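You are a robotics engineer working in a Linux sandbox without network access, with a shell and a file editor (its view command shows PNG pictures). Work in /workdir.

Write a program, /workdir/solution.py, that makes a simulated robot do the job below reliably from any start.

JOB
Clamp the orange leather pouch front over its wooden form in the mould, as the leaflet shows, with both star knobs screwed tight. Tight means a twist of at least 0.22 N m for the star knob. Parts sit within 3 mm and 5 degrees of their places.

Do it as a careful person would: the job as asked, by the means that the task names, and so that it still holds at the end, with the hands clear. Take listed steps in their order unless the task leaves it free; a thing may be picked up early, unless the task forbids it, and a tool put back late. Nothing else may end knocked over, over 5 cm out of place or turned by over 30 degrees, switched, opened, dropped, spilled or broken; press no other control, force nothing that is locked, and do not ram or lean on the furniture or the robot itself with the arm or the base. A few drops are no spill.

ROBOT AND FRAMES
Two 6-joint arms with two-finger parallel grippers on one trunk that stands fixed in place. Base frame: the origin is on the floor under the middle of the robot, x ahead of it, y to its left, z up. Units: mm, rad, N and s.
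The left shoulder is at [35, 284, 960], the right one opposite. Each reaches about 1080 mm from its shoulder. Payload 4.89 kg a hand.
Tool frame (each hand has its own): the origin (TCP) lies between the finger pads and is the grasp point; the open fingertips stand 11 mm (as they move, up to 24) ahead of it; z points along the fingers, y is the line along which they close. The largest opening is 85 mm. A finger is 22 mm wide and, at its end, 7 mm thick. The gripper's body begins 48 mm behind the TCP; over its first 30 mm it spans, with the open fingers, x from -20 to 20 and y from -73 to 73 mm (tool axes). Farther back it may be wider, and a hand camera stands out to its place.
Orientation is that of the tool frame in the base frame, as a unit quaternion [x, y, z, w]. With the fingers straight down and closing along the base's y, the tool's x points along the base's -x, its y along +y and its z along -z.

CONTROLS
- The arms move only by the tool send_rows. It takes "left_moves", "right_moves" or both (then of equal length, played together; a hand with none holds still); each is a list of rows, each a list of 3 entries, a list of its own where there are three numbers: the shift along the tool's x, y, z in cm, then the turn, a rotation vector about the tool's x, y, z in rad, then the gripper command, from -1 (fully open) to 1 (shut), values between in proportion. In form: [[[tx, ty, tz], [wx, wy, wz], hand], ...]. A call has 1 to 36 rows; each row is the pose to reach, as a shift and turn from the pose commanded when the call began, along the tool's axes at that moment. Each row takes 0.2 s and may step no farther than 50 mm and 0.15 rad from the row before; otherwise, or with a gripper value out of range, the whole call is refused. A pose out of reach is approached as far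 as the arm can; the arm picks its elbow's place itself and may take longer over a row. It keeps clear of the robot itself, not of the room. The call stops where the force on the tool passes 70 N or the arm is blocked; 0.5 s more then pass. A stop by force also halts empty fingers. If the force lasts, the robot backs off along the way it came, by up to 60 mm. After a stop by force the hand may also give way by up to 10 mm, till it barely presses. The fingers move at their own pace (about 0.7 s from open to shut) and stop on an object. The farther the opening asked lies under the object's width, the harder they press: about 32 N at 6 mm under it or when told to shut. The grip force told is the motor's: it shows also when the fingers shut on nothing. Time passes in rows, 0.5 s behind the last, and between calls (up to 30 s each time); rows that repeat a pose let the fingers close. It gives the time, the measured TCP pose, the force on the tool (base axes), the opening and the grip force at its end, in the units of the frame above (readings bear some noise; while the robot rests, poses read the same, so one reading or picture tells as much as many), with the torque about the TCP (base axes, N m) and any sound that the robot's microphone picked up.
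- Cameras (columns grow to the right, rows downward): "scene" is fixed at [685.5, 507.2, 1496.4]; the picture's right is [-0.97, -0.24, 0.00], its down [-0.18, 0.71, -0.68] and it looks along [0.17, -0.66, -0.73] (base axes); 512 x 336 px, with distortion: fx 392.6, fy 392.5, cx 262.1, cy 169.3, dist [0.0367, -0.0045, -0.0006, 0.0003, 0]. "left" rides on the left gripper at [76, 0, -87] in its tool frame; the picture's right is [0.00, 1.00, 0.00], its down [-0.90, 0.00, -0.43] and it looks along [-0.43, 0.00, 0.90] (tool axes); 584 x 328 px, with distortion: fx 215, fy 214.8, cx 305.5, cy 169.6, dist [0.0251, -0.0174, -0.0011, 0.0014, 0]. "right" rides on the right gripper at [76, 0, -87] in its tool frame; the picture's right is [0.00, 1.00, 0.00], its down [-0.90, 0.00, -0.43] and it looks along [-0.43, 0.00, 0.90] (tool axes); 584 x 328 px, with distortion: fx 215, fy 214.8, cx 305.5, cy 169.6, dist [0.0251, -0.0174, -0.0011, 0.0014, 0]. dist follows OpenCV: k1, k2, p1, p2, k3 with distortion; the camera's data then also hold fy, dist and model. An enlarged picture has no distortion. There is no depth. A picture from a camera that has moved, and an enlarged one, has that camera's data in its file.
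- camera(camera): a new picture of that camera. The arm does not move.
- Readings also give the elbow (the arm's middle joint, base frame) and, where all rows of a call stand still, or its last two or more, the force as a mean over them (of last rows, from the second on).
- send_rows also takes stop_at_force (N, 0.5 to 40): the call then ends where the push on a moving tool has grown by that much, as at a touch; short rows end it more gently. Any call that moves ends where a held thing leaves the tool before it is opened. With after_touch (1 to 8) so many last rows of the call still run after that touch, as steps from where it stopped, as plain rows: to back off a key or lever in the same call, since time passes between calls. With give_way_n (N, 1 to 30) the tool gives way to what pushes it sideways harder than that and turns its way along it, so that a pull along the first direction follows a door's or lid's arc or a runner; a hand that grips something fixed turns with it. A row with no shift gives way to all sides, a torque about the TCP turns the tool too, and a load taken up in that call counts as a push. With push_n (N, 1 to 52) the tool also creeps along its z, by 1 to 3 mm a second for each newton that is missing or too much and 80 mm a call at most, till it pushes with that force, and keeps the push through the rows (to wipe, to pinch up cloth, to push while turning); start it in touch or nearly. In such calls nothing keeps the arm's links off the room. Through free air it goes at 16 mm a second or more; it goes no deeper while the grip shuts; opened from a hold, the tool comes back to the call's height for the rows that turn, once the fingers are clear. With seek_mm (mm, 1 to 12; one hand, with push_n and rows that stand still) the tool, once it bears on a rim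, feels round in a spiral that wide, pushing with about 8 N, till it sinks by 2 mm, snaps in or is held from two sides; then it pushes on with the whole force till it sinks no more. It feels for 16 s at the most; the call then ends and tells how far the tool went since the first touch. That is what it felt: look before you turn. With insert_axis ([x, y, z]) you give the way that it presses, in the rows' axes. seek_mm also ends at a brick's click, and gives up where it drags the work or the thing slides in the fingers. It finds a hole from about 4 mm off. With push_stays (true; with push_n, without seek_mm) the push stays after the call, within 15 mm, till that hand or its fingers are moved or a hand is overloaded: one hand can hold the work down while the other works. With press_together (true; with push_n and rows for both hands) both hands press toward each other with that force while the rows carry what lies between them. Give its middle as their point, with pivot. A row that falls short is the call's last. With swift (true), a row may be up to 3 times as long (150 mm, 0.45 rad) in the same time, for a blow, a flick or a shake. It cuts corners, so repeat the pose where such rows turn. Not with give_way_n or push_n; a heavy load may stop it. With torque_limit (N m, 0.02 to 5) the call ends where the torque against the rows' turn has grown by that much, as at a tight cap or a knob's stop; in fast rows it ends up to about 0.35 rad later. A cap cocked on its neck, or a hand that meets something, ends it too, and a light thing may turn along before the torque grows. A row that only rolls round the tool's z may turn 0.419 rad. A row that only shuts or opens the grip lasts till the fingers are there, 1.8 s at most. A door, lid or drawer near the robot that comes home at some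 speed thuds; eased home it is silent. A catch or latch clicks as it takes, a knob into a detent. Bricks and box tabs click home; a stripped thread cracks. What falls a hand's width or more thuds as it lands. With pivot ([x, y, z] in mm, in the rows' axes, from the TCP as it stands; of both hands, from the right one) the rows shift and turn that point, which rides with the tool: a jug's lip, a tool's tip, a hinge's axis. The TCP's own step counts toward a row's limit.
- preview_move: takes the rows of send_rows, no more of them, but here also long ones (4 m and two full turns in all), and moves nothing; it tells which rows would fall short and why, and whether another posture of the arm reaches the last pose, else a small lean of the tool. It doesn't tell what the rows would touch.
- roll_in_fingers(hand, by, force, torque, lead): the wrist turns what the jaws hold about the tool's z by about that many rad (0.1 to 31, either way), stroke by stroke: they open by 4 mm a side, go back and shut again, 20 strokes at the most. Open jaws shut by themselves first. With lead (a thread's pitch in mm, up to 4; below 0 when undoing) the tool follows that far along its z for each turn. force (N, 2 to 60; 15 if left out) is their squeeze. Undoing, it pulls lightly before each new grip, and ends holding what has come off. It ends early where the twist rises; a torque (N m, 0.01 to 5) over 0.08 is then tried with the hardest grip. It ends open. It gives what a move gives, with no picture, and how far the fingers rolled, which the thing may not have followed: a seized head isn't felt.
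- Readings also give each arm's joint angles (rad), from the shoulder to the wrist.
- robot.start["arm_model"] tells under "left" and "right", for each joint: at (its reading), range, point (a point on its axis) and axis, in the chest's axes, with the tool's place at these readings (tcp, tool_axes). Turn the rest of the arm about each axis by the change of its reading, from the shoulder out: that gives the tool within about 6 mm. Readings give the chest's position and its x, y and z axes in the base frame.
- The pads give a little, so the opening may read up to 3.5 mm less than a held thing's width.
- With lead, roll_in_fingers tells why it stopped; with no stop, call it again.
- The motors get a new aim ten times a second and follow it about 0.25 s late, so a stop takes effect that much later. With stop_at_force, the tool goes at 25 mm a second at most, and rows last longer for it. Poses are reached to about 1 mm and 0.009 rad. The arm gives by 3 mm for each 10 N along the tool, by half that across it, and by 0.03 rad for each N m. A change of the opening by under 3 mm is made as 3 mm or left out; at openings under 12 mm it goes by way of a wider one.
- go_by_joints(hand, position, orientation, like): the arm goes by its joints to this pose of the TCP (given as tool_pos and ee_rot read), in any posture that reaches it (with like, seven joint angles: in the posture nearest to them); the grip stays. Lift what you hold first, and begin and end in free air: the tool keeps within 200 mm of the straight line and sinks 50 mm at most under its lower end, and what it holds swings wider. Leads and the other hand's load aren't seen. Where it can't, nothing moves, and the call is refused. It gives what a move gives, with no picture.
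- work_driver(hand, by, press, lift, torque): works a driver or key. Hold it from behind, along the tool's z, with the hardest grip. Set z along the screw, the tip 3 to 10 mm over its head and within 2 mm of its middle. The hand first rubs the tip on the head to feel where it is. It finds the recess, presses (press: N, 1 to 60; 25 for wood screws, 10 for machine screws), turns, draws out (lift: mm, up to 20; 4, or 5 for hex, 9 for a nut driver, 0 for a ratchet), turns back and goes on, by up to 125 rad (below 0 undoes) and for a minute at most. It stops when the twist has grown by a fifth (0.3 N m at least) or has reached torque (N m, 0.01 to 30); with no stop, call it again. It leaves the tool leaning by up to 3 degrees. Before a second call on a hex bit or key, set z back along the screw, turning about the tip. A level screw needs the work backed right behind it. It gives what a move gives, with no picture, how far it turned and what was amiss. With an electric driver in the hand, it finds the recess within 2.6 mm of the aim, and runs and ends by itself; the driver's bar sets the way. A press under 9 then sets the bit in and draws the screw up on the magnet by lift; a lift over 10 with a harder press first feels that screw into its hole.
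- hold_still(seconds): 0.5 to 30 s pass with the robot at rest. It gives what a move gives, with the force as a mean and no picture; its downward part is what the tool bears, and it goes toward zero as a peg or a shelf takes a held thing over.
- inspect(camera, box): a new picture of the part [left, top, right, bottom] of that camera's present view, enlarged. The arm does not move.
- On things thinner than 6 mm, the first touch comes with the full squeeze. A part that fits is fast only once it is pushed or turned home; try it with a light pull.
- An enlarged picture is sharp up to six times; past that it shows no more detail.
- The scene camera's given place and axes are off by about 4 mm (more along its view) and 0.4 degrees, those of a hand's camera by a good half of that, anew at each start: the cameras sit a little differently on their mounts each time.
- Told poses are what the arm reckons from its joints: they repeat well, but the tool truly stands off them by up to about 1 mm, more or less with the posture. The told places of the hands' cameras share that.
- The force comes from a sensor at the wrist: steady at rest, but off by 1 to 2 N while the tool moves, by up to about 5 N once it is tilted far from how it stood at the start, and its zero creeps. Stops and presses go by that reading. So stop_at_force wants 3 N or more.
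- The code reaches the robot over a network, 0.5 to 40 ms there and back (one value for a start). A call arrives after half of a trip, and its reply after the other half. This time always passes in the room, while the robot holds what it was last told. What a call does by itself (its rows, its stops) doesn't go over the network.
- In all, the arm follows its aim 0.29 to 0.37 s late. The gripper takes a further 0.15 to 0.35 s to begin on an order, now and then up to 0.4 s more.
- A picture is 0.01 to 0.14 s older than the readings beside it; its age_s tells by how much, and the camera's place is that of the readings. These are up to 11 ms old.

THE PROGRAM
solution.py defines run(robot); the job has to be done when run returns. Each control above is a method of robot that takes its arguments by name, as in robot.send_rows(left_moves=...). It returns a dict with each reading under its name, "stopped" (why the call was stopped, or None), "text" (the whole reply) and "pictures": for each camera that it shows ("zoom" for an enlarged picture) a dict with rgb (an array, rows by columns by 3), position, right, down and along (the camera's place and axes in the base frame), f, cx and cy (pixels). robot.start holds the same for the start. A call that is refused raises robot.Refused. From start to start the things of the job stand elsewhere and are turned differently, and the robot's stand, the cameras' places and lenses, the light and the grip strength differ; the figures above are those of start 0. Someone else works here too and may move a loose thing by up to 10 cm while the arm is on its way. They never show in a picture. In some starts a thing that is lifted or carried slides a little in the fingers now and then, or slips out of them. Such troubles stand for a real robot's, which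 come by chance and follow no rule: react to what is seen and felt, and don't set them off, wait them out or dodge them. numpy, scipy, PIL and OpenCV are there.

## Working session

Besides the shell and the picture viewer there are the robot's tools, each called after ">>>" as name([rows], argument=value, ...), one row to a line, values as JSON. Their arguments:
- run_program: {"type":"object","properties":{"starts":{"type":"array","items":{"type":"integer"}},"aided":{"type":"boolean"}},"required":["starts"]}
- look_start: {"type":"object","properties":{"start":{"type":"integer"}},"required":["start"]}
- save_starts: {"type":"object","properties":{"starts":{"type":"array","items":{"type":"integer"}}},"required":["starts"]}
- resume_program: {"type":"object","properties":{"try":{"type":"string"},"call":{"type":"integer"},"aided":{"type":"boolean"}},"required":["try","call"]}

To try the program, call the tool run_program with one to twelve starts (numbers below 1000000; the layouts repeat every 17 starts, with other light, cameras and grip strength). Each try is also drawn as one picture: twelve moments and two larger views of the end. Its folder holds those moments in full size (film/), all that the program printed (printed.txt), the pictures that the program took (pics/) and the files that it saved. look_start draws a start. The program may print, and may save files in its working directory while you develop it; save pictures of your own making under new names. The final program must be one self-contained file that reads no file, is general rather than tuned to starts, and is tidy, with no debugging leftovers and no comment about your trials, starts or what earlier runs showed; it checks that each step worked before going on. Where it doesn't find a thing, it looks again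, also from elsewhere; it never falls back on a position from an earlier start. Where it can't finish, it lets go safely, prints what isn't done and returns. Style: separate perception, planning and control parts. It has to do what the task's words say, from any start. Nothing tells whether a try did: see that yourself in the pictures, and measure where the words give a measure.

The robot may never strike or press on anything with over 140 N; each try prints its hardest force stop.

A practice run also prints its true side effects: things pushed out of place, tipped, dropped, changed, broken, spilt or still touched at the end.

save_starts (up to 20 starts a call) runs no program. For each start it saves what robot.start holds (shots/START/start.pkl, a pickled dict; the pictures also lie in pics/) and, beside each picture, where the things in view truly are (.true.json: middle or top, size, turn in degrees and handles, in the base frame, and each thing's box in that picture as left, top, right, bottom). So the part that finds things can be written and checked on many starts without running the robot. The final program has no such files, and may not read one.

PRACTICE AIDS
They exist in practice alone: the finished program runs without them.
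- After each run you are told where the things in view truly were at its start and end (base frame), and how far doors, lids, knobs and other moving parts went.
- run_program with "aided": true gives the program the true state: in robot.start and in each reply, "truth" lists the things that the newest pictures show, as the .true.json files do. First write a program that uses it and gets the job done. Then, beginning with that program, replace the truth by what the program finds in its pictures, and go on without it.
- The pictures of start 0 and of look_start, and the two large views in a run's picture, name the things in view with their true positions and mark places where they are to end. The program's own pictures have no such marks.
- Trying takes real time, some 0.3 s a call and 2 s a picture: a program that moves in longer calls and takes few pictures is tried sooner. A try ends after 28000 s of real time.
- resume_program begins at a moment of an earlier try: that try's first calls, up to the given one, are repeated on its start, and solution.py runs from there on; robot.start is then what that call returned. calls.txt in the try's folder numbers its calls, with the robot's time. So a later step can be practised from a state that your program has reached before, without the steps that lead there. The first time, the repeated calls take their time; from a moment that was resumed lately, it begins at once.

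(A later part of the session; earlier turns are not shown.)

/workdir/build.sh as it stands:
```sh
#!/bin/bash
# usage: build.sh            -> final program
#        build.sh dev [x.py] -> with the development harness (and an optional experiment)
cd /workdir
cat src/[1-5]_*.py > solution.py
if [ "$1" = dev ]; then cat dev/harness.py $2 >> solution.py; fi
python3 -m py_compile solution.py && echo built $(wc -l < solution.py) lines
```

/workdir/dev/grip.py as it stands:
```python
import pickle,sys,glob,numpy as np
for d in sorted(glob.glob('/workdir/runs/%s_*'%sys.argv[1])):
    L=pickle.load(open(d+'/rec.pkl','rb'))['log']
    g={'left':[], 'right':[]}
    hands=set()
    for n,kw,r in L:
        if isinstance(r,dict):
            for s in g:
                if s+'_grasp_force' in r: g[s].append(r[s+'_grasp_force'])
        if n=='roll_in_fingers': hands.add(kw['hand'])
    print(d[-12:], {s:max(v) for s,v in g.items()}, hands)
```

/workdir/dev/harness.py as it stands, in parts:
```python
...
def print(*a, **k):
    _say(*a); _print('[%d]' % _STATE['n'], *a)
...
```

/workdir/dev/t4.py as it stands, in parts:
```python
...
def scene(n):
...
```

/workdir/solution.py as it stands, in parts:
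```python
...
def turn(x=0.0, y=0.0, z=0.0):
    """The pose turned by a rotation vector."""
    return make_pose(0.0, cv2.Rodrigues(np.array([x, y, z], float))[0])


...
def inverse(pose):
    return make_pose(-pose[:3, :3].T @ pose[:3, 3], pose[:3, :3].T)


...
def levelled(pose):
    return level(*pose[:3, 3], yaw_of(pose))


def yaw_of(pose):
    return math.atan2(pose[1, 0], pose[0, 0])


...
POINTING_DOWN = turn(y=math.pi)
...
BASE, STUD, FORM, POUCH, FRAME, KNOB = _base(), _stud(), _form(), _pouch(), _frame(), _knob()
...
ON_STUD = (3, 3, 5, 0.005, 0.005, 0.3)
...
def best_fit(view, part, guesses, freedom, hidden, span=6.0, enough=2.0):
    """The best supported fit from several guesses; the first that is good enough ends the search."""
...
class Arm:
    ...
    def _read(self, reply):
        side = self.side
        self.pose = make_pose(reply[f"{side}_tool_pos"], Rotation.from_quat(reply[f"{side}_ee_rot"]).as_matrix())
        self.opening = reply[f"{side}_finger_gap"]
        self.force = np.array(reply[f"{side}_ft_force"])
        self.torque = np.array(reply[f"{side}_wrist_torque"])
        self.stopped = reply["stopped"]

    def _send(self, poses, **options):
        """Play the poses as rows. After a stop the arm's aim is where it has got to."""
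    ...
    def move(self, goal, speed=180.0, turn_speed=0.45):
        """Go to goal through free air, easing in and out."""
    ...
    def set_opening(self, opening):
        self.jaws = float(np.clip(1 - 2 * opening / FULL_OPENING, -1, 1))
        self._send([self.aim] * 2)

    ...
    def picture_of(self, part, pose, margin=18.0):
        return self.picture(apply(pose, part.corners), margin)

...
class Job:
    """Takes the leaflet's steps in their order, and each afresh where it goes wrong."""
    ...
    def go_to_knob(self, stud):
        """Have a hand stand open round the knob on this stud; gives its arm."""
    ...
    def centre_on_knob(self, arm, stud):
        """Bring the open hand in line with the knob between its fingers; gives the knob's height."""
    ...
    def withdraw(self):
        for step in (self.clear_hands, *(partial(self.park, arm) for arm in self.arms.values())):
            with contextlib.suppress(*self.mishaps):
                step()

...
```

```bash
cd /workdir; cp solution.py keep/solution_024.py; cat > dev/exp_twist.py <<'E'

_carry = Job.carry_out
def _twist(self):
    _carry(self)
    self.withdraw()
    for arm in self.arms.values():
        self.robot_hold(arm)
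    for stud in (0, 1):
        arm = self.go_to_knob(stud)
        knob = self.scene.base @ self.scene.knobs[stud]
        have = yaw_of(arm.aim @ inverse(POINTING_DOWN))
        d = (yaw_of(knob) - have + math.pi / 6) % (math.pi / 3) - math.pi / 6
        arm.move(arm.aim @ turn(z=-d))
        self.centre_on_knob(arm, stud); self.centre_on_knob(arm, stud)
        zero = arm.torque[2]
        arm.set_opening(0)
        def yaw():
            exp = self.scene.base @ self.scene.knobs[stud]
            v = arm.picture_of(KNOB, exp)
            f = best_fit(v, KNOB, [exp], ON_STUD, v.gripper, span=4)
            self.scene.knobs[stud] = inverse(self.scene.base) @ levelled(f.pose)
            return np.degrees(yaw_of(f.pose))
        y0 = yaw(); out = []
        for k in range(14):
            arm._send([arm.aim @ turn(z=0.02)] * 3)
            t = abs(arm.torque[2] - zero); dy = y0 - yaw()
            out.append('%.2f/%.1f' % (t, dy))
            if dy > 4 or t > 0.55: break
        print('TWIST stud', stud, 'gap', arm.opening, 'N m/deg:', ' '.join(out))
        arm.set_opening(55)
Job.robot_hold = lambda self, arm: arm._read(arm.robot.hold_still(seconds=15))
Job.carry_out = _twist
E
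./build.sh dev dev/exp_twist.py
```

```text
built 1880 lines
```

>>> run_program(starts=[107,53,45,36,75,76,77,78,79,80,81,82])

```text
start 107: the program ran to its end; ended at 702 s after 246 calls; force stops 0; side effects: none; picture: runs/025_start107/film.png
truly, at the start (base frame, mm): mould base middle [768.0, 4.0, 775.0], turned 162.0 degrees; pouch form middle [795.0, 225.0, 764.0], turned -91.0 degrees; moulded pouch front middle [929.0, 224.0, 766.0], turned -105.0 degrees; clamp frame middle [793.0, -245.0, 768.0], turned -91.0 degrees; star knob middle [899.0, -206.0, 764.0], turned -91.0 degrees; star knob middle [914.0, -274.0, 764.0], turned 36.0 degrees; pouch mould board middle [831.0, 5.0, 751.0], turned -91.0 degrees
truly, at the end (base frame, mm): mould base middle [768.0, 4.0, 775.0], turned 162.0 degrees; pouch form middle [769.0, 4.0, 782.0], turned 162.0 degrees; moulded pouch front middle [770.0, 5.0, 784.0], turned 162.0 degrees; clamp frame middle [769.0, 4.0, 779.0], turned 162.0 degrees; star knob middle [684.0, 31.0, 797.0], turned -78.0 degrees; star knob middle [852.0, -23.0, 797.0], turned -6.0 degrees
[199] TWIST stud 0 gap 36.0 N m/deg: 0.24/0.6 0.25/1.7 0.51/2.3 0.51/2.5 0.49/2.3 0.44/2.4 0.40/2.4 0.39/2.3 0.34/2.3 0.31/2.3 0.21/2.4 0.21/2.4 0.27/2.4 0.32/2.4
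[242] TWIST stud 1 gap 36.0 N m/deg: 0.51/0.1 0.46/0.2 0.47/0.5 0.42/0.6 0.45/0.6 0.39/0.9 0.34/0.9 0.33/1.0 0.31/1.0 0.19/0.9 0.09/1.0 0.20/1.1 0.33/1.0 0.44/1.1
[246] Done: the pouch front is clamped over its form and both star knobs are tight.

start 53: the program ran to its end; ended at 954 s after 359 calls; force stops 0; side effects: none; picture: runs/025_start53/film.png
truly, at the start (base frame, mm): mould base middle [766.0, -134.0, 775.0], turned -104.0 degrees; pouch form middle [791.0, 92.0, 764.0], turned -90.0 degrees; moulded pouch front middle [896.0, 92.0, 766.0], turned -90.0 degrees; clamp frame middle [796.0, -378.0, 768.0], turned -90.0 degrees; star knob middle [901.0, -338.0, 764.0], turned -90.0 degrees; star knob middle [901.0, -418.0, 764.0], turned -90.0 degrees; pouch mould board middle [831.0, -128.0, 751.0], turned -90.0 degrees
truly, at the end (base frame, mm): mould base middle [766.0, -134.0, 775.0], turned -104.0 degrees; pouch form middle [766.0, -134.0, 782.0], turned -103.0 degrees; moulded pouch front middle [765.0, -134.0, 784.0], turned -104.0 degrees; clamp frame middle [766.0, -134.0, 779.0], turned -104.0 degrees; star knob middle [744.0, -219.0, 797.0], turned -74.0 degrees; star knob middle [787.0, -49.0, 797.0], turned -41.0 degrees
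[44] Setback: the pouch front is not to be seen in the fingers.
[52] Setback: the pouch front is no longer where it was.
[106] Setback: the part slipped out of the fingers.
[171] Setback: the star knob is not to be seen.
[200] Setback: the star knob lies otherwise than it did.
[312] TWIST stud 0 gap 35.5 N m/deg: 0.24/0.2 0.15/0.2 0.16/0.2 0.13/0.1 0.14/0.1 0.20/0.2 0.05/0.2 0.06/0.1 0.02/0.1 0.02/0.1 0.05/0.2 0.09/0.1 0.35/0.2 0.44/0.2
[355] TWIST stud 1 gap 35.5 N m/deg: 0.18/0.1 0.19/0.1 0.12/0.1 0.17/0.0 0.15/0.1 0.12/0.1 0.09/0.1 0.10/0.1 0.02/0.1 0.05/0.1 0.00/0.0 0.14/0.1 0.16/0.2 0.26/0.1
[359] Done: the pouch front is clamped over its form and both star knobs are tight.

start 45: the program ran to its end; ended at 748 s after 282 calls; force stops 0; side effects: none; picture: runs/025_start45/film.png
truly, at the start (base frame, mm): mould base middle [782.0, -73.0, 775.0], turned -24.0 degrees; pouch form middle [749.0, 135.0, 764.0], turned -90.0 degrees; moulded pouch front middle [854.0, 135.0, 766.0], turned -90.0 degrees; clamp frame middle [755.0, -335.0, 768.0], turned -90.0 degrees; star knob middle [860.0, -295.0, 764.0], turned -90.0 degrees; star knob middle [860.0, -375.0, 764.0], turned -90.0 degrees; pouch mould board middle [789.0, -85.0, 751.0], turned -90.0 degrees
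truly, at the end (base frame, mm): mould base middle [782.0, -73.0, 775.0], turned -24.0 degrees; pouch form middle [782.0, -74.0, 782.0], turned -24.0 degrees; moulded pouch front middle [782.0, -74.0, 784.0], turned -24.0 degrees; clamp frame middle [782.0, -74.0, 779.0], turned -24.0 degrees; star knob middle [862.0, -109.0, 797.0], turned -84.0 degrees; star knob middle [701.0, -37.0, 797.0], turned -125.0 degrees
[41] Setback: the fingers met something on the way down to the pouch front.
[49] Setback: the pouch front is no longer where it was.
[81] Setback: the part slipped out of the fingers.
[236] TWIST stud 0 gap 35.6 N m/deg: 0.21/0.1 0.18/0.2 0.20/0.2 0.16/0.2 0.15/0.1 0.15/0.1 0.12/0.1 0.11/0.3 0.10/0.2 0.03/0.2 0.03/0.0 0.18/0.1 0.25/0.1 0.33/0.3
[278] TWIST stud 1 gap 35.6 N m/deg: 0.20/-0.0 0.17/-0.0 0.13/-0.1 0.15/-0.0 0.12/-0.1 0.14/-0.2 0.09/-0.2 0.10/-0.2 0.06/-0.2 0.04/-0.2 0.03/-0.3 0.20/-0.2 0.22/-0.2 0.26/-0.2
[282] Done: the pouch front is clamped over its form and both star knobs are tight.

start 36: the program ran to its end; ended at 735 s after 266 calls; force stops 0; side effects: none; picture: runs/025_start36/film.png
truly, at the start (base frame, mm): mould base middle [766.0, -134.0, 775.0], turned -104.0 degrees; pouch form middle [791.0, 92.0, 764.0], turned -90.0 degrees; moulded pouch front middle [896.0, 92.0, 766.0], turned -90.0 degrees; clamp frame middle [796.0, -378.0, 768.0], turned -90.0 degrees; star knob middle [901.0, -338.0, 764.0], turned -90.0 degrees; star knob middle [901.0, -418.0, 764.0], turned -90.0 degrees
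truly, at the end (base frame, mm): mould base middle [764.0, -134.0, 775.0], turned -104.0 degrees; pouch form middle [765.0, -134.0, 782.0], turned -104.0 degrees; moulded pouch front middle [765.0, -134.0, 784.0], turned -104.0 degrees; clamp frame middle [765.0, -134.0, 779.0], turned -104.0 degrees; star knob middle [785.0, -48.0, 797.0], turned -152.0 degrees; star knob middle [743.0, -219.0, 797.0], turned -67.0 degrees
[114] Setback: the part slipped out of the fingers.
[220] TWIST stud 0 gap 35.6 N m/deg: 0.21/0.1 0.17/0.4 0.09/0.4 0.21/0.5 0.18/0.5 0.15/0.6 0.05/0.6 0.10/0.7 0.12/0.7 0.08/0.6 0.03/0.6 0.07/0.7 0.17/0.6 0.24/1.0
[262] TWIST stud 1 gap 35.6 N m/deg: 0.20/0.0 0.22/-0.0 0.18/-0.0 0.20/0.0 0.12/0.1 0.11/0.0 0.13/0.1 0.04/-0.0 0.00/0.1 0.04/0.0 0.03/-0.0 0.21/0.0 0.21/0.1 0.33/0.1
[266] Done: the pouch front is clamped over its form and both star knobs are tight.

start 75: the program ran to its end; ended at 731 s after 282 calls; force stops 0; side effects: none; picture: runs/025_start75/film.png
truly, at the start (base frame, mm): mould base middle [859.0, -158.0, 775.0], turned -91.0 degrees; pouch form middle [801.0, 63.0, 764.0], turned -91.0 degrees; moulded pouch front middle [906.0, 62.0, 766.0], turned -91.0 degrees; clamp frame middle [801.0, -407.0, 768.0], turned -91.0 degrees; star knob middle [903.0, -378.0, 764.0], turned 59.0 degrees; star knob middle [908.0, -467.0, 764.0], turned 38.0 degrees
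truly, at the end (base frame, mm): mould base middle [859.0, -158.0, 775.0], turned -91.0 degrees; pouch form middle [859.0, -158.0, 782.0], turned -91.0 degrees; moulded pouch front middle [858.0, -157.0, 784.0], turned -91.0 degrees; clamp frame middle [859.0, -158.0, 779.0], turned -91.0 degrees; star knob middle [860.0, -70.0, 797.0], turned 17.0 degrees; star knob middle [857.0, -246.0, 797.0], turned -29.0 degrees
[39] Setback: the pouch front is no longer where it was.
[134] Setback: the star knob is not to be seen in the fingers.
[142] Setback: the star knob is no longer where it was.
[236] TWIST stud 0 gap 36.0 N m/deg: 0.26/0.3 0.40/0.4 0.39/0.7 0.27/0.9 0.20/1.1 0.23/1.3 0.11/1.3 0.14/1.5 0.24/1.5 0.23/1.6 0.16/1.6 0.02/1.7 0.09/1.8 0.26/1.9
[278] TWIST stud 1 gap 36.0 N m/deg: 0.31/0.4 0.33/0.8 0.25/1.1 0.32/1.5 0.26/1.8 0.21/2.0 0.23/2.3 0.10/2.4 0.21/2.6 0.23/2.6 0.19/2.7 0.10/2.9 0.07/2.8 0.21/3.0
[282] Done: the pouch front is clamped over its form and both star knobs are tight.

start 76: the program ran to its end; ended at 721 s after 251 calls; force stops 0; side effects: none; picture: runs/025_start76/film.png
truly, at the start (base frame, mm): mould base middle [744.0, -57.0, 775.0], turned 87.0 degrees; pouch form middle [769.0, 176.0, 764.0], turned 76.0 degrees; moulded pouch front middle [854.0, 168.0, 766.0], turned -91.0 degrees; clamp frame middle [746.0, -301.0, 768.0], turned -91.0 degrees; star knob middle [866.0, -273.0, 764.0], turned -101.0 degrees; star knob middle [850.0, -342.0, 764.0], turned -91.0 degrees; pouch mould board middle [785.0, -51.0, 751.0], turned -91.0 degrees
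truly, at the end (base frame, mm): mould base middle [743.0, -57.0, 775.0], turned 87.0 degrees; pouch form middle [744.0, -58.0, 782.0], turned 87.0 degrees; moulded pouch front middle [745.0, -58.0, 784.0], turned 87.0 degrees; clamp frame middle [744.0, -58.0, 779.0], turned 87.0 degrees; star knob middle [739.0, -145.0, 797.0], turned -170.0 degrees; star knob middle [748.0, 30.0, 797.0], turned -48.0 degrees
[204] TWIST stud 0 gap 36.1 N m/deg: 0.29/0.2 0.26/0.7 0.23/1.0 0.24/1.4 0.17/1.7 0.26/2.0 0.22/2.2 0.21/2.4 0.16/2.5 0.18/2.7 0.18/2.8 0.15/2.9 0.07/3.0 0.17/3.0
[247] TWIST stud 1 gap 35.6 N m/deg: 0.37/0.1 0.32/0.1 0.26/0.1 0.24/0.1 0.30/0.1 0.25/0.1 0.14/0.1 0.23/0.1 0.15/0.1 0.02/0.1 0.15/0.1 0.19/0.2 0.37/0.2 0.46/0.2
[251] Done: the pouch front is clamped over its form and both star knobs are tight.

start 77: the program ran to its end; ended at 648 s after 242 calls; force stops 0; side effects: none; picture: runs/025_start77/film.png
truly, at the start (base frame, mm): mould base middle [744.0, -130.0, 775.0], turned -109.0 degrees; pouch form middle [641.0, 92.0, 764.0], turned -90.0 degrees; moulded pouch front middle [746.0, 92.0, 766.0], turned -90.0 degrees; clamp frame middle [646.0, -378.0, 768.0], turned -90.0 degrees; star knob middle [751.0, -338.0, 764.0], turned -90.0 degrees; star knob middle [745.0, -411.0, 764.0], turned -166.0 degrees; pouch mould board middle [681.0, -128.0, 751.0], turned -90.0 degrees
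truly, at the end (base frame, mm): mould base middle [744.0, -130.0, 775.0], turned -109.0 degrees; pouch form middle [744.0, -130.0, 782.0], turned -109.0 degrees; moulded pouch front middle [743.0, -130.0, 784.0], turned -109.0 degrees; clamp frame middle [744.0, -130.0, 779.0], turned -109.0 degrees; star knob middle [714.0, -213.0, 797.0], turned -79.0 degrees; star knob middle [773.0, -47.0, 797.0], turned 166.0 degrees
[196] TWIST stud 0 gap 35.7 N m/deg: 0.26/0.3 0.21/0.3 0.21/0.2 0.17/0.2 0.19/0.1 0.25/0.2 0.19/0.2 0.20/0.2 0.14/0.3 0.01/0.3 0.00/0.3 0.20/0.3 0.37/0.3 0.44/0.3
[238] TWIST stud 1 gap 35.7 N m/deg: 0.26/0.0 0.25/-0.0 0.22/-0.2 0.18/-0.1 0.18/-0.2 0.18/-0.2 0.07/-0.2 0.10/-0.1 0.10/-0.2 0.01/-0.2 0.19/-0.2 0.22/-0.1 0.41/-0.1 0.44/-0.0
[242] Done: the pouch front is clamped over its form and both star knobs are tight.

start 78: the program ran to its end; ended at 717 s after 262 calls; force stops 0; side effects: none; picture: runs/025_start78/film.png
truly, at the start (base frame, mm): mould base middle [641.0, -74.0, 775.0], turned -63.0 degrees; pouch form middle [647.0, 134.0, 764.0], turned -89.0 degrees; moulded pouch front middle [752.0, 135.0, 766.0], turned -89.0 degrees; clamp frame middle [657.0, -336.0, 768.0], turned -89.0 degrees; star knob middle [761.0, -295.0, 764.0], turned -89.0 degrees; star knob middle [772.0, -352.0, 764.0], turned -13.0 degrees; pouch mould board middle [689.0, -85.0, 751.0], turned -89.0 degrees
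truly, at the end (base frame, mm): mould base middle [640.0, -74.0, 775.0], turned -63.0 degrees; pouch form middle [641.0, -74.0, 782.0], turned -63.0 degrees; moulded pouch front middle [641.0, -74.0, 784.0], turned -63.0 degrees; clamp frame middle [641.0, -74.0, 779.0], turned -64.0 degrees; star knob middle [601.0, 4.0, 797.0], turned -117.0 degrees; star knob middle [679.0, -153.0, 797.0], turned -4.0 degrees
[41] Setback: the fingers met something on the way down to the pouch front.
[50] Setback: the pouch front is no longer where it was.
[215] TWIST stud 0 gap 35.8 N m/deg: 0.13/0.4 0.21/1.0 0.24/1.9 0.28/2.6 0.29/3.4 0.41/3.3 0.37/3.3 0.23/3.3 0.41/3.3 0.25/3.2 0.26/3.3 0.22/3.3 0.18/3.2 0.27/3.3
[258] TWIST stud 1 gap 35.5 N m/deg: 0.26/0.1 0.53/0.1 0.28/0.3 0.20/0.4 0.16/0.4 0.24/0.4 0.35/0.4 0.34/0.4 0.26/0.4 0.12/0.4 0.05/0.4 0.28/0.4 0.54/0.5 0.12/0.6
[262] Done: the pouch front is clamped over its form and both star knobs are tight.

start 79: the program ran to its end; ended at 662 s after 223 calls; force stops 0; side effects: none; picture: runs/025_start79/film.png
truly, at the start (base frame, mm): mould base middle [782.0, -73.0, 775.0], turned -24.0 degrees; pouch form middle [749.0, 135.0, 764.0], turned -90.0 degrees; moulded pouch front middle [854.0, 135.0, 766.0], turned -90.0 degrees; clamp frame middle [755.0, -335.0, 768.0], turned -90.0 degrees; star knob middle [860.0, -295.0, 764.0], turned -90.0 degrees; star knob middle [860.0, -375.0, 764.0], turned -90.0 degrees; pouch mould board middle [789.0, -85.0, 751.0], turned -90.0 degrees
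truly, at the end (base frame, mm): mould base middle [782.0, -73.0, 775.0], turned -25.0 degrees; pouch form middle [782.0, -73.0, 782.0], turned -25.0 degrees; moulded pouch front middle [782.0, -74.0, 784.0], turned -25.0 degrees; clamp frame middle [781.0, -73.0, 779.0], turned -25.0 degrees; star knob middle [862.0, -110.0, 797.0], turned -85.0 degrees; star knob middle [702.0, -37.0, 797.0], turned -142.0 degrees; pouch mould board middle [789.0, -85.0, 751.0], turned -90.0 degrees; pouch mould leaflet middle [1091.0, -96.0, 873.0], turned -97.0 degrees
[112] Setback: the star knob is not to be seen in the fingers.
[120] Setback: the star knob is no longer where it was.
[217] TWIST stud 0 gap 35.7 N m/deg: 0.41/0.3 0.40/0.3 0.35/0.3 0.35/0.3 0.31/0.3 0.24/0.3 0.26/0.2 0.19/0.3 0.18/0.2 0.05/0.1 0.05/0.2 0.22/0.2 0.31/0.2 0.37/0.3
Traceback (most recent call last):
  File "solution.py", line 1844, in run
    _run(_Rec(robot))
    ~~~~^^^^^^^^^^^^^
  File "solution.py", line 1752, in run
    job.carry_out()
    ~~~~~~~~~~~~~^^
  File "solution.py", line 1857, in _twist
    arm = self.go_to_knob(stud)
  File "solution.py", line 1661, in go_to_knob
    raise Setback("the star knob is not on its stud")
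<run_path>.Setback: the star knob is not on its stud

start 80: the program ran to its end; ended at 794 s after 273 calls; force stops 0; side effects: none; picture: runs/025_start80/film.png
truly, at the start (base frame, mm): mould base middle [839.0, 54.0, 775.0], turned 93.0 degrees; pouch form middle [691.0, 292.0, 764.0], turned -90.0 degrees; moulded pouch front middle [807.0, 285.0, 766.0], turned -77.0 degrees; clamp frame middle [696.0, -178.0, 768.0], turned -90.0 degrees; star knob middle [801.0, -138.0, 764.0], turned -90.0 degrees; star knob middle [816.0, -235.0, 764.0], turned 155.0 degrees; pouch mould board middle [731.0, 72.0, 751.0], turned -90.0 degrees
truly, at the end (base frame, mm): mould base middle [838.0, 54.0, 775.0], turned 93.0 degrees; pouch form middle [838.0, 54.0, 782.0], turned 93.0 degrees; moulded pouch front middle [837.0, 54.0, 784.0], turned 93.0 degrees; clamp frame middle [837.0, 55.0, 779.0], turned 93.0 degrees; star knob middle [834.0, 142.0, 797.0], turned -57.0 degrees; star knob middle [843.0, -34.0, 797.0], turned 138.0 degrees
[226] TWIST stud 0 gap 35.5 N m/deg: 0.30/0.2 0.34/0.2 0.44/0.3 0.36/0.3 0.35/0.2 0.31/0.3 0.20/0.3 0.09/0.2 0.15/0.2 0.10/0.2 0.23/0.1 0.36/0.2 0.43/0.2 0.53/0.3
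[269] TWIST stud 1 gap 35.5 N m/deg: 0.25/0.1 0.47/0.2 0.28/0.3 0.14/0.3 0.39/0.4 0.18/0.4 0.13/0.5 0.26/0.4 0.05/0.4 0.04/0.5 0.06/0.4 0.08/0.5 0.10/0.5 0.42/0.6
[273] Done: the pouch front is clamped over its form and both star knobs are tight.

start 81: the program ran to its end; ended at 836 s after 314 calls; force stops 0; side effects: none; picture: runs/025_start81/film.png
truly, at the start (base frame, mm): mould base middle [767.0, -47.0, 775.0], turned 89.0 degrees; pouch form middle [791.0, 142.0, 764.0], turned -90.0 degrees; moulded pouch front middle [896.0, 142.0, 766.0], turned -90.0 degrees; clamp frame middle [796.0, -328.0, 768.0], turned -90.0 degrees; star knob middle [901.0, -288.0, 764.0], turned -90.0 degrees; star knob middle [901.0, -368.0, 764.0], turned -90.0 degrees; pouch mould board middle [831.0, -78.0, 751.0], turned -90.0 degrees
truly, at the end (base frame, mm): mould base middle [767.0, -47.0, 775.0], turned 89.0 degrees; pouch form middle [766.0, -47.0, 782.0], turned 88.0 degrees; moulded pouch front middle [767.0, -47.0, 784.0], turned 88.0 degrees; clamp frame middle [767.0, -47.0, 779.0], turned 89.0 degrees; star knob middle [765.0, -135.0, 797.0], turned -166.0 degrees; star knob middle [768.0, 41.0, 797.0], turned -44.0 degrees
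[46] Setback: the pouch front is not to be seen in the fingers.
[50] Setback: the form does not sit in its place.
[99] Setback: the pouch front is no longer where it was.
[267] TWIST stud 0 gap 36.1 N m/deg: 0.17/0.3 0.19/0.5 0.22/0.8 0.19/1.0 0.16/1.1 0.19/1.3 0.16/1.4 0.15/1.4 0.12/1.5 0.06/1.5 0.01/1.5 0.09/1.4 0.09/1.5 0.16/1.6
[310] TWIST stud 1 gap 35.6 N m/deg: 0.23/-0.1 0.25/-0.0 0.23/-0.1 0.18/-0.1 0.17/0.0 0.01/-0.1 0.07/-0.1 0.05/-0.0 0.06/-0.1 0.00/-0.1 0.02/0.0 0.04/-0.0 0.33/0.0 0.35/-0.0
[314] Done: the pouch front is clamped over its form and both star knobs are tight.

start 82: the program ran to its end; ended at 696 s after 246 calls; force stops 0; side effects: none; picture: runs/025_start82/film.png
truly, at the start (base frame, mm): mould base middle [777.0, -117.0, 775.0], turned -128.0 degrees; pouch form middle [674.0, 80.0, 764.0], turned -88.0 degrees; moulded pouch front middle [802.0, 88.0, 766.0], turned 85.0 degrees; clamp frame middle [694.0, -389.0, 768.0], turned -88.0 degrees; star knob middle [798.0, -346.0, 764.0], turned -88.0 degrees; star knob middle [800.0, -426.0, 764.0], turned -88.0 degrees; pouch mould board middle [721.0, -138.0, 751.0], turned -88.0 degrees
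truly, at the end (base frame, mm): mould base middle [776.0, -117.0, 775.0], turned -128.0 degrees; pouch form middle [776.0, -117.0, 782.0], turned -128.0 degrees; moulded pouch front middle [776.0, -117.0, 784.0], turned -128.0 degrees; clamp frame middle [777.0, -117.0, 779.0], turned -129.0 degrees; star knob middle [831.0, -48.0, 797.0], turned -157.0 degrees; star knob middle [722.0, -187.0, 797.0], turned -152.0 degrees
[200] TWIST stud 0 gap 36.0 N m/deg: 0.10/0.1 0.36/0.3 0.38/0.7 0.22/1.0 0.29/1.2 0.28/1.4 0.28/1.5 0.23/1.8 0.18/1.9 0.22/2.0 0.10/2.1 0.06/2.1 0.12/2.2 0.27/2.3
[242] TWIST stud 1 gap 36.0 N m/deg: 0.26/0.2 0.26/0.4 0.37/0.7 0.30/0.8 0.21/1.1 0.24/1.1 0.23/1.2 0.24/1.4 0.21/1.5 0.16/1.5 0.09/1.6 0.09/1.6 0.18/1.6 0.30/1.8
[246] Done: the pouch front is clamped over its form and both star knobs are tight.
```

```bash
cd /workdir; ./build.sh; cmp solution.py keep/solution_024.py && echo same-as-024; for f in $(grep -l "total " runs/0*/log.txt runs/0*/printed.txt 2>/dev/null); do echo == $f; grep -E "total |KNOB|undo" $f | tail -70 | sed -E 's/F \[[^]]*\]//' | cut -c1-150; done | head -150
```

```text
built 1757 lines
same-as-024
== runs/011_start10/printed.txt
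[273  389.3] total 24.60 T [ 0.14 -0.05  0.45]  z 819.5 yaw -59.5 gap 36.8
[274  389.3]     KNOB (678.7 -152.3 784.9 yaw -1.6 tilt 0.8) support 0.93 above mat 32.37 tcp [ 679.3 -153.1  819.5]
[275  390.6] total 24.75 T [0.02 0.17 0.19]  z 819.4 yaw -68.6 gap 36.8
[276  390.6]     KNOB (678.5 -152.4 784.9 yaw -1.6 tilt 1.0) support 0.95 above mat 32.31 tcp [ 679.3 -153.1  819.4]
[277  391.9] total 24.90 T [0.06 0.07 0.44]  z 819.4 yaw -76.8 gap 35.5
[278  391.9]     KNOB (678.3 -152.6 784.9 yaw -1.7 tilt 1.4) support 1.00 above mat 32.35 tcp [ 679.2 -152.9  819.4]
[279  393.1] total 25.05 T [ 0.11 -0.05  0.5 ]  z 819.2 yaw -85.4 gap 36.8
[280  393.1]     KNOB (678.3 -152.2 784.7 yaw -2.0 tilt 1.7) support 1.00 above mat 32.10 tcp [ 679.1 -152.   819.2]
[281  394.3] total 25.20 T [0.08 0.08 0.36]  z 819.2 yaw -94.3 gap 36.8
[282  394.3]     KNOB (678.6 -152.4 784.5 yaw -2.6 tilt 1.4) support 1.00 above mat 31.98 tcp [ 679.2 -152.4  819.2]
[283  395.6] total 25.35 T [0.08 0.04 0.2 ]  z 819.3 yaw -103.0 gap 36.5
[284  395.6]     KNOB (678.8 -152.6 784.4 yaw -2.7 tilt 0.8) support 1.00 above mat 31.83 tcp [ 679.2 -152.3  819.3]
[285  396.8] total 25.50 T [ 0.09 -0.1   0.6 ]  z 819.4 yaw -110.8 gap 36.0
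[286  396.8]     KNOB (678.7 -152.7 784.4 yaw -3.1 tilt 0.8) support 1.00 above mat 31.86 tcp [ 679.4 -151.8  819.4]
[287  398.1] total 25.65 T [0.09 0.15 0.44]  z 819.3 yaw -119.7 gap 36.8
[288  398.1]     KNOB (678.9 -152.5 784.1 yaw -3.4 tilt 0.8) support 1.00 above mat 31.59 tcp [ 679.5 -152.1  819.3]
[289  399.3] total 25.80 T [0.1  0.11 0.32]  z 819.2 yaw -128.6 gap 36.8
[290  399.3]     KNOB (678.7 -152.6 784.5 yaw -3.6 tilt 1.0) support 0.96 above mat 31.90 tcp [ 679.4 -152.3  819.2]
[291  400.5] total 25.95 T [0.11 0.09 0.32]  z 819.3 yaw -137.4 gap 36.0
[292  400.5]     KNOB (678.8 -152.7 784.4 yaw -3.7 tilt 1.0) support 0.97 above mat 31.84 tcp [ 679.5 -152.4  819.3]
[293  401.8] total 26.10 T [ 0.09 -0.02  0.52]  z 819.3 yaw -145.4 gap 36.5
[294  401.8]     KNOB (679.0 -152.9 784.5 yaw -4.1 tilt 0.9) support 1.00 above mat 31.90 tcp [ 679.9 -152.2  819.3]
[295  403.0] total 26.25 T [0.06 0.21 0.38]  z 819.3 yaw -154.2 gap 37.1
[296  403.0]     KNOB (678.8 -152.7 784.3 yaw -4.4 tilt 1.0) support 1.00 above mat 31.75 tcp [ 679.1 -152.8  819.3]
[297  404.3] total 26.40 T [0.24 0.26 0.19]  z 819.4 yaw -163.3 gap 36.8
[298  404.3]     KNOB (679.0 -152.7 784.3 yaw -4.5 tilt 1.1) support 1.00 above mat 31.78 tcp [ 679.9 -152.6  819.4]
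[299  405.5] total 26.55 T [ 0.37 -0.02  0.53]  z 819.5 yaw -171.0 gap 36.0
[300  405.5]     KNOB (678.7 -152.7 784.4 yaw -4.7 tilt 1.1) support 1.00 above mat 31.87 tcp [ 680.8 -152.5  819.5]
[301  406.8] total 26.70 T [0.13 0.01 0.48]  z 819.3 yaw -179.9 gap 36.8
[302  406.8]     KNOB (678.4 -152.9 784.3 yaw -5.1 tilt 1.3) support 0.99 above mat 31.75 tcp [ 679.6 -152.9  819.3]
[303  408.0] total 26.85 T [ 0.12 -0.02  0.32]  z 819.3 yaw 171.3 gap 36.8
[304  408.0]     KNOB (678.4 -152.6 784.4 yaw -5.3 tilt 1.6) support 0.99 above mat 31.89 tcp [ 679.4 -153.   819.3]
[305  409.2] total 27.00 T [ 0.05 -0.05  0.14]  z 819.6 yaw 162.4 gap 36.5
[306  409.2]     KNOB (678.9 -152.9 784.3 yaw -5.3 tilt 1.1) support 0.99 above mat 31.73 tcp [ 680.5 -152.9  819.6]
[307  410.5] total 27.15 T [0.1  0.06 0.59]  z 819.4 yaw 154.5 gap 36.5
[308  410.5]     KNOB (678.0 -152.8 784.3 yaw -5.7 tilt 1.5) support 1.00 above mat 31.70 tcp [ 680.8 -153.8  819.4]
[309  411.8] total 27.30 T [0.01 0.   0.41]  z 819.4 yaw 145.5 gap 36.8
[310  411.8]     KNOB (678.1 -152.8 784.2 yaw -6.4 tilt 1.0) support 1.00 above mat 31.61 tcp [ 679.6 -153.6  819.4]
[311  413.0] total 27.45 T [0.04 0.03 0.3 ]  z 819.5 yaw 136.9 gap 36.8
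[312  413.0]     KNOB (678.0 -153.0 784.3 yaw -6.4 tilt 1.0) support 1.00 above mat 31.74 tcp [ 679.2 -153.6  819.5]
[313  414.3] total 27.60 T [-0.08  0.14  0.38]  z 819.5 yaw 128.4 gap 35.5
[314  414.3]     KNOB (678.0 -153.1 784.4 yaw -6.5 tilt 1.1) support 1.00 above mat 31.84 tcp [ 679.1 -153.7  819.5]
[315  415.5] total 27.75 T [0.   0.   0.54]  z 819.1 yaw 120.0 gap 36.5
[316  415.5]     KNOB (678.2 -153.2 784.0 yaw -6.9 tilt 0.8) support 0.99 above mat 31.48 tcp [ 679.1 -153.7  819.1]
[317  416.8] total 27.90 T [0.13 0.11 0.32]  z 819.2 yaw 111.4 gap 36.8
[318  416.8]     KNOB (678.0 -152.9 784.4 yaw -7.1 tilt 1.1) support 0.96 above mat 31.83 tcp [ 678.7 -152.8  819.2]
[319  418.0] total 28.05 T [-0.01  0.05  0.12]  z 819.2 yaw 101.8 gap 36.5
[320  418.0]     KNOB (678.1 -152.9 784.6 yaw -7.2 tilt 0.9) support 0.99 above mat 32.03 tcp [ 678.6 -152.8  819.2]
[321  419.3] total 28.20 T [0.18 0.26 0.69]  z 819.2 yaw 94.3 gap 36.0
[322  419.3]     KNOB (678.6 -152.9 784.3 yaw -6.4 tilt 1.8) support 0.95 above mat 31.70 tcp [ 678.6 -152.6  819.2]
[323  420.5] total 28.35 T [0.07 0.06 0.45]  z 819.1 yaw 85.7 gap 36.8
[324  420.5]     KNOB (678.3 -152.8 784.6 yaw -6.9 tilt 1.3) support 1.00 above mat 32.02 tcp [ 678.9 -152.3  819.1]
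[325  421.8] total 28.50 T [0.05 0.16 0.29]  z 819.2 yaw 76.6 gap 36.8
[326  421.8]     KNOB (678.2 -153.1 784.5 yaw -7.7 tilt 0.9) support 1.00 above mat 31.99 tcp [ 679.  -152.3  819.2]
[327  423.0] total 28.65 T [0.18 0.13 0.14]  z 819.3 yaw 67.9 gap 36.0
[328  423.0]     KNOB (678.3 -152.9 784.5 yaw -7.4 tilt 1.0) support 0.99 above mat 31.99 tcp [ 679.2 -151.9  819.3]
[329  424.3] total 28.80 T [0.17 0.19 0.53]  z 819.3 yaw 59.7 gap 36.5
[330  424.3]     KNOB (678.5 -153.0 784.8 yaw -7.7 tilt 1.3) support 0.93 above mat 32.21 tcp [ 679.  -151.8  819.3]
[331  424.3] end of stroke KNOB (678.5 -152.9 784.8 yaw -7.6 tilt 1.3) support 0.91 above mat 32.21 tcp [ 679.  -151.8  819.3]
[336  431.6] gripped KNOB (677.6 -153.0 784.8 yaw -7.6 tilt 0.9) support 1.00 above mat 32.27 tcp [ 679.7 -153.3  819.6]
[337  432.8] total 28.95 T [-0.04  0.08  0.46]  z 819.8 yaw -33.7 gap 36.8
[338  432.8]     KNOB (677.7 -152.7 784.6 yaw -8.2 tilt 0.6) support 0.99 above mat 32.09 tcp [ 679.7 -153.3  819.8]
[339  432.8] end of stroke KNOB (677.8 -152.8 784.7 yaw -8.0 tilt 0.6) support 0.99 above mat 32.19 tcp [ 679.7 -153.3  819.8]
[340  434.1] undo T [ 0.16 -0.04 -0.15]  yaw -29.2
[341  435.3] undo T [ 0.19 -0.06 -0.37]  yaw -23.9
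[342  436.5] undo T [ 0.14 -0.05 -0.59]  yaw -18.3
[343  437.7] undo T [ 0.14 -0.13 -0.46]  yaw -12.6
[344  438.9] undo T [ 0.11 -0.12 -0.3 ]  yaw -6.6
[345  440.1] undo T [ 0.2  -0.13 -0.25]  yaw -0.5
[346  440.1] undone KNOB (678.3 -152.9 784.8 yaw -6.1 tilt 0.3) support 0.96 above mat 32.23 tcp [ 680.7 -152.4  819.7]
```

```bash
cd /workdir; show(){ awk -v a=$2 -v b=$3 '{n=substr($0,2,4)+0} n>=a && n<=b' runs/025_start$1/log.txt | cut -c1-190; }; echo 79; show 79 217 230; echo 81; show 81 34 66; for s in 75 76 78 81 107; do echo == $s; grep -E "roll_in|knob .* in tool" runs/025_start$s/log.txt | sed -E 's/roll_in_fingers //; s/fingers rolled: //; s/stopped: the twist at the wrist rose to the torque asked for/TIGHT/; s/ F \[.* gap [0-9.]+//; s/ in tool.*//' | tail -13 | cut -c1-110; done; python3 dev/grip.py 025
```

```text
79
[217  654.6] TWIST stud 0 gap 35.7 N m/deg: 0.41/0.3 0.40/0.3 0.35/0.3 0.35/0.3 0.31/0.3 0.24/0.3 0.26/0.2 0.19/0.3 0.18/0.2 0.05/0.1 0.05/0.2 0.22/0.2 0.31/0.2 0.37/0.3
[222  661.6]   mould True (778.0 -70.8 752.7 yaw -24.8 tilt 0.0)
[223  661.6]   lying star knob guess (700.6 -36.4 785.9 yaw 37.8 tilt 0.0) -> (701.5 -36.6 785.9 yaw 97.6 tilt 0.0)
[223  661.6] END cpu 13.9
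81
[ 37   59.0]   lying form guess (768.5 -47.4 769.5 yaw 89.0 tilt 0.0) -> (768.6 -46.5 771.1 yaw 89.0 tilt 0.0)
[ 37   59.0] PLAN pouch front left into_mould=True cost 0.85 grasp [ 0. -0. 27.] lean 0.00 goal (768.5 -47.4 769.5 yaw 89.0 tilt 0.0)
[ 39   60.6]   mould True (768.3 -47.4 751.5 yaw 88.9 tilt 0.0)
[ 39   60.6]   lying form guess (768.3 -47.4 769.5 yaw 88.9 tilt 0.0) -> (768.7 -47.8 769.3 yaw 89.0 tilt 0.0)
[ 42   68.4]   lying pouch front guess (897.0 142.8 753.6 yaw -89.2 tilt 0.0) -> (896.6 141.1 752.5 yaw -89.8 tilt 0.0)
[ 46   74.8]   held pouch front None
[ 46   74.8] Setback: the pouch front is not to be seen in the fingers.
[ 47   77.5] PLAN pouch front left into_mould=True cost 0.98 grasp [-0.  0. 27.] lean 0.00 goal (768.3 -47.4 769.5 yaw 88.9 tilt 0.0)
[ 50   81.4]   mould True (767.4 -47.7 751.5 yaw 89.0 tilt 0.0)
[ 50   81.4]   lying form guess (767.4 -47.7 769.5 yaw 89.0 tilt 0.0) -> (766.5 -49.7 773.1 yaw 88.8 tilt 3.6)
[ 50   81.4] Setback: the form does not sit in its place.
[ 50   81.4] PLAN form right into_mould=False cost 4.74 grasp [-0.  0. 28.] lean 0.06 goal (895.0 -85.0 751.5 yaw 90.0 tilt 0.0)
[ 53   90.2]   lying form guess (766.5 -49.7 773.1 yaw 88.8 tilt 3.6) -> (767.2 -47.0 771.1 yaw 88.5 tilt 0.0)
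[ 57   96.6]   held form tool-in-part [ 0.3  0.7 28.4] change [ 0.  -0.5 -0.2] rot [0.2 0.  0.1]
[ 59   99.6]   felt False: part in base frame (0.6 -0.3 19.3 yaw -0.4 tilt 0.2) F [ 0.1 -0.1  0.1]
[ 60  102.2]   felt False: part in base frame (0.7 0.0 49.7 yaw -0.4 tilt 0.2) F [ 0.  -0.3 -1.2]
[ 62  103.7]   held form tool-in-part [ 0.3 -0.1 28.5] change [0.1 0.5 0. ] rot [-0.3 -0.1  0. ]
[ 64  105.8]   held form tool-in-part [ 0.4 -0.1 28.3] change [-0.2  0.   0.2] rot [0.  0.2 0. ]
[ 66  112.6]    ~ send_rows right [894.9, -84.1, 781.2] F [0.8, -0.6, 0.9] T [0.08, 0.09, 0.02] gap 44.4 ['stopped in row 24 (right hand): TOUCH']
[ 66  112.6]   felt True: part in base frame (-34.5 -128.1 1.4 yaw 1.2 tilt 0.1) F [ 0.8 -0.6  0.9]
== 75
[167  510.1]   knob (860.4 -70.9 786.0 yaw 33.5 tilt 0.0)
[169  540.6]    ~ right [860.4, -71.0, 822.6] ['4.136', 'strokes: 4', 'TIGHT']
[170  540.6]   knob (860.1 -70.7 785.3 yaw 43.2 tilt 0.0)
[179  552.5]   knob (857.9 -246.6 786.2 yaw 29.2 tilt 0.1)
[180  592.2]    ~ right [858.0, -247.0, 822.3] ['5.096', 'strokes: 4', 'TIGHT']
[181  592.2]   knob (858.0 -247.2 784.8 yaw 33.6 tilt 0.0)
[190  604.1]   knob (860.8 -71.2 784.9 yaw 43.2 tilt 0.0)
[191  618.9]    ~ right [860.5, -71.4, 821.8] ['0.0', 'strokes: 2', 'TIGHT']
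[192  618.9]   knob (860.6 -71.1 784.9 yaw 79.7 tilt 0.1)
[205  669.2]   knob (857.5 -247.3 784.9 yaw 33.5 tilt 0.1)
[206  669.2]   knob (857.5 -247.3 784.9 yaw 33.5 tilt 0.1)
[247  703.0]   knob (860.4 -71.2 784.9 yaw 79.7 tilt 0.0)
[248  703.0]   knob (860.4 -71.1 784.9 yaw 79.6 tilt 0.0)
== 76
[133  449.0]   knob (738.6 -144.9 787.0 yaw 66.6 tilt 0.1)
[134  503.5]    ~ right [739.0, -145.2, 824.8] ['8.029', 'strokes: 5', 'TIGHT']
[135  503.5]   knob (739.1 -145.5 785.0 yaw 69.2 tilt 0.0)
[146  522.0]   knob (748.2 30.0 787.0 yaw 86.0 tilt 0.0)
[147  567.8]    ~ left [747.7, 30.4, 823.7] ['7.418', 'strokes: 5', 'TIGHT']
[148  567.8]   knob (747.9 29.9 785.6 yaw 75.4 tilt 0.0)
[158  584.9]   knob (739.2 -145.1 785.3 yaw 69.6 tilt 0.1)
[159  598.9]    ~ right [738.6, -145.3, 821.6] ['0.0', 'strokes: 2', 'TIGHT']
[160  598.9]   knob (739.0 -145.3 785.2 yaw 69.5 tilt 0.1)
[173  648.9]   knob (747.9 30.6 785.4 yaw 75.4 tilt 0.1)
[174  648.9]   knob (748.0 30.6 785.4 yaw 75.4 tilt 0.1)
[216  690.7]   knob (739.0 -145.2 785.2 yaw 69.7 tilt 0.1)
[217  690.7]   knob (739.0 -145.2 785.1 yaw 69.8 tilt 0.1)
== 78
[144  478.1]   knob (601.1 5.0 787.3 yaw 72.5 tilt 0.1)
[146  520.5]    ~ right [601.1, 4.5, 822.4] ['5.219', 'strokes: 4', 'TIGHT']
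[147  520.5]   knob (600.1 4.4 786.1 yaw 56.4 tilt 0.1)
[157  533.8]   knob (679.7 -152.5 786.9 yaw -42.2 tilt 0.1)
[158  565.4]    ~ right [679.5, -152.5, 822.9] ['4.328', 'strokes: 4', 'TIGHT']
[159  565.4]   knob (679.4 -152.7 786.2 yaw -60.1 tilt 0.1)
[169  582.0]   knob (600.1 4.0 785.8 yaw 63.4 tilt 0.1)
[170  595.9]    ~ left [600.4, 4.0, 822.0] ['0.087', 'strokes: 2', 'TIGHT']
[171  595.9]   knob (600.1 4.2 785.6 yaw 63.6 tilt 0.1)
[184  644.9]   knob (679.4 -152.8 786.3 yaw -60.2 tilt 0.1)
[185  644.9]   knob (679.4 -152.8 786.3 yaw -60.1 tilt 0.1)
[227  687.7]   knob (600.4 3.7 785.8 yaw 63.5 tilt 0.1)
[228  687.7]   knob (600.4 3.7 785.8 yaw 63.5 tilt 0.1)
== 81
[196  585.3]   knob (765.3 -135.2 786.9 yaw 43.8 tilt 0.0)
[197  626.3]    ~ right [765.5, -135.5, 824.7] ['6.528', 'strokes: 5', 'TIGHT']
[198  626.3]   knob (765.3 -135.2 785.6 yaw 73.5 tilt 0.1)
[209  644.7]   knob (768.8 40.8 787.0 yaw 44.3 tilt 0.1)
[210  687.3]    ~ left [768.4, 40.9, 823.5] ['6.126', 'strokes: 5', 'TIGHT']
[211  687.3]   knob (768.8 41.2 785.4 yaw 77.9 tilt 0.1)
[221  703.8]   knob (765.2 -135.3 785.8 yaw 73.6 tilt 0.1)
[222  717.1]    ~ right [764.9, -135.5, 821.8] ['0.0', 'strokes: 2', 'TIGHT']
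[223  717.1]   knob (765.1 -135.3 785.7 yaw 73.7 tilt 0.1)
[236  767.4]   knob (768.6 40.5 785.1 yaw 78.0 tilt 0.0)
[237  767.4]   knob (768.6 40.5 785.1 yaw 78.1 tilt 0.0)
[279  807.6]   knob (764.8 -135.1 785.7 yaw 73.8 tilt 0.1)
[280  807.6]   knob (764.8 -135.2 785.7 yaw 73.8 tilt 0.1)
== 107
[128  458.1]   knob (851.5 -22.9 787.4 yaw 51.7 tilt 0.1)
[129  499.3]    ~ right [851.8, -22.6, 823.7] ['5.341', 'strokes: 4', 'TIGHT']
[130  499.3]   knob (852.2 -22.8 785.9 yaw 55.3 tilt 0.1)
[141  518.0]   knob (683.9 30.5 786.2 yaw 43.4 tilt 0.1)
[142  548.3]    ~ left [684.1, 30.6, 822.1] ['4.119', 'strokes: 4', 'TIGHT']
[143  548.3]   knob (684.0 30.7 785.6 yaw 44.7 tilt 0.1)
[153  565.6]   knob (851.9 -22.4 786.1 yaw 55.7 tilt 0.0)
[154  579.5]    ~ right [852.3, -22.8, 821.7] ['0.0', 'strokes: 2', 'TIGHT']
[155  579.5]   knob (852.0 -22.7 785.9 yaw 55.7 tilt 0.1)
[168  630.1]   knob (684.1 30.7 785.6 yaw 44.5 tilt 0.1)
[169  630.1]   knob (684.1 30.7 785.6 yaw 44.5 tilt 0.1)
[211  671.9]   knob (851.9 -22.7 785.8 yaw 55.6 tilt 0.1)
[212  671.9]   knob (851.9 -22.7 785.8 yaw 55.7 tilt 0.1)
025_start107 {'left': 39.2, 'right': 39.3} {'right', 'left'}
/025_start36 {'left': 23.2, 'right': 23.4} {'right'}
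/025_start45 {'left': 23.1, 'right': 23.2} {'right'}
/025_start53 {'left': 22.1, 'right': 22.5} {'right'}
/025_start75 {'left': 33.8, 'right': 34.2} {'right'}
/025_start76 {'left': 28.4, 'right': 28.2} {'right', 'left'}
/025_start77 {'left': 0.2, 'right': 29.7} {'right'}
/025_start78 {'left': 42.1, 'right': 42.4} {'right', 'left'}
/025_start79 {'left': 40.0, 'right': 40.1} {'right'}
/025_start80 {'left': 40.2, 'right': 40.3} {'right', 'left'}
/025_start81 {'left': 28.9, 'right': 28.6} {'right', 'left'}
/025_start82 {'left': 0.2, 'right': 37.3} {'right'}
```

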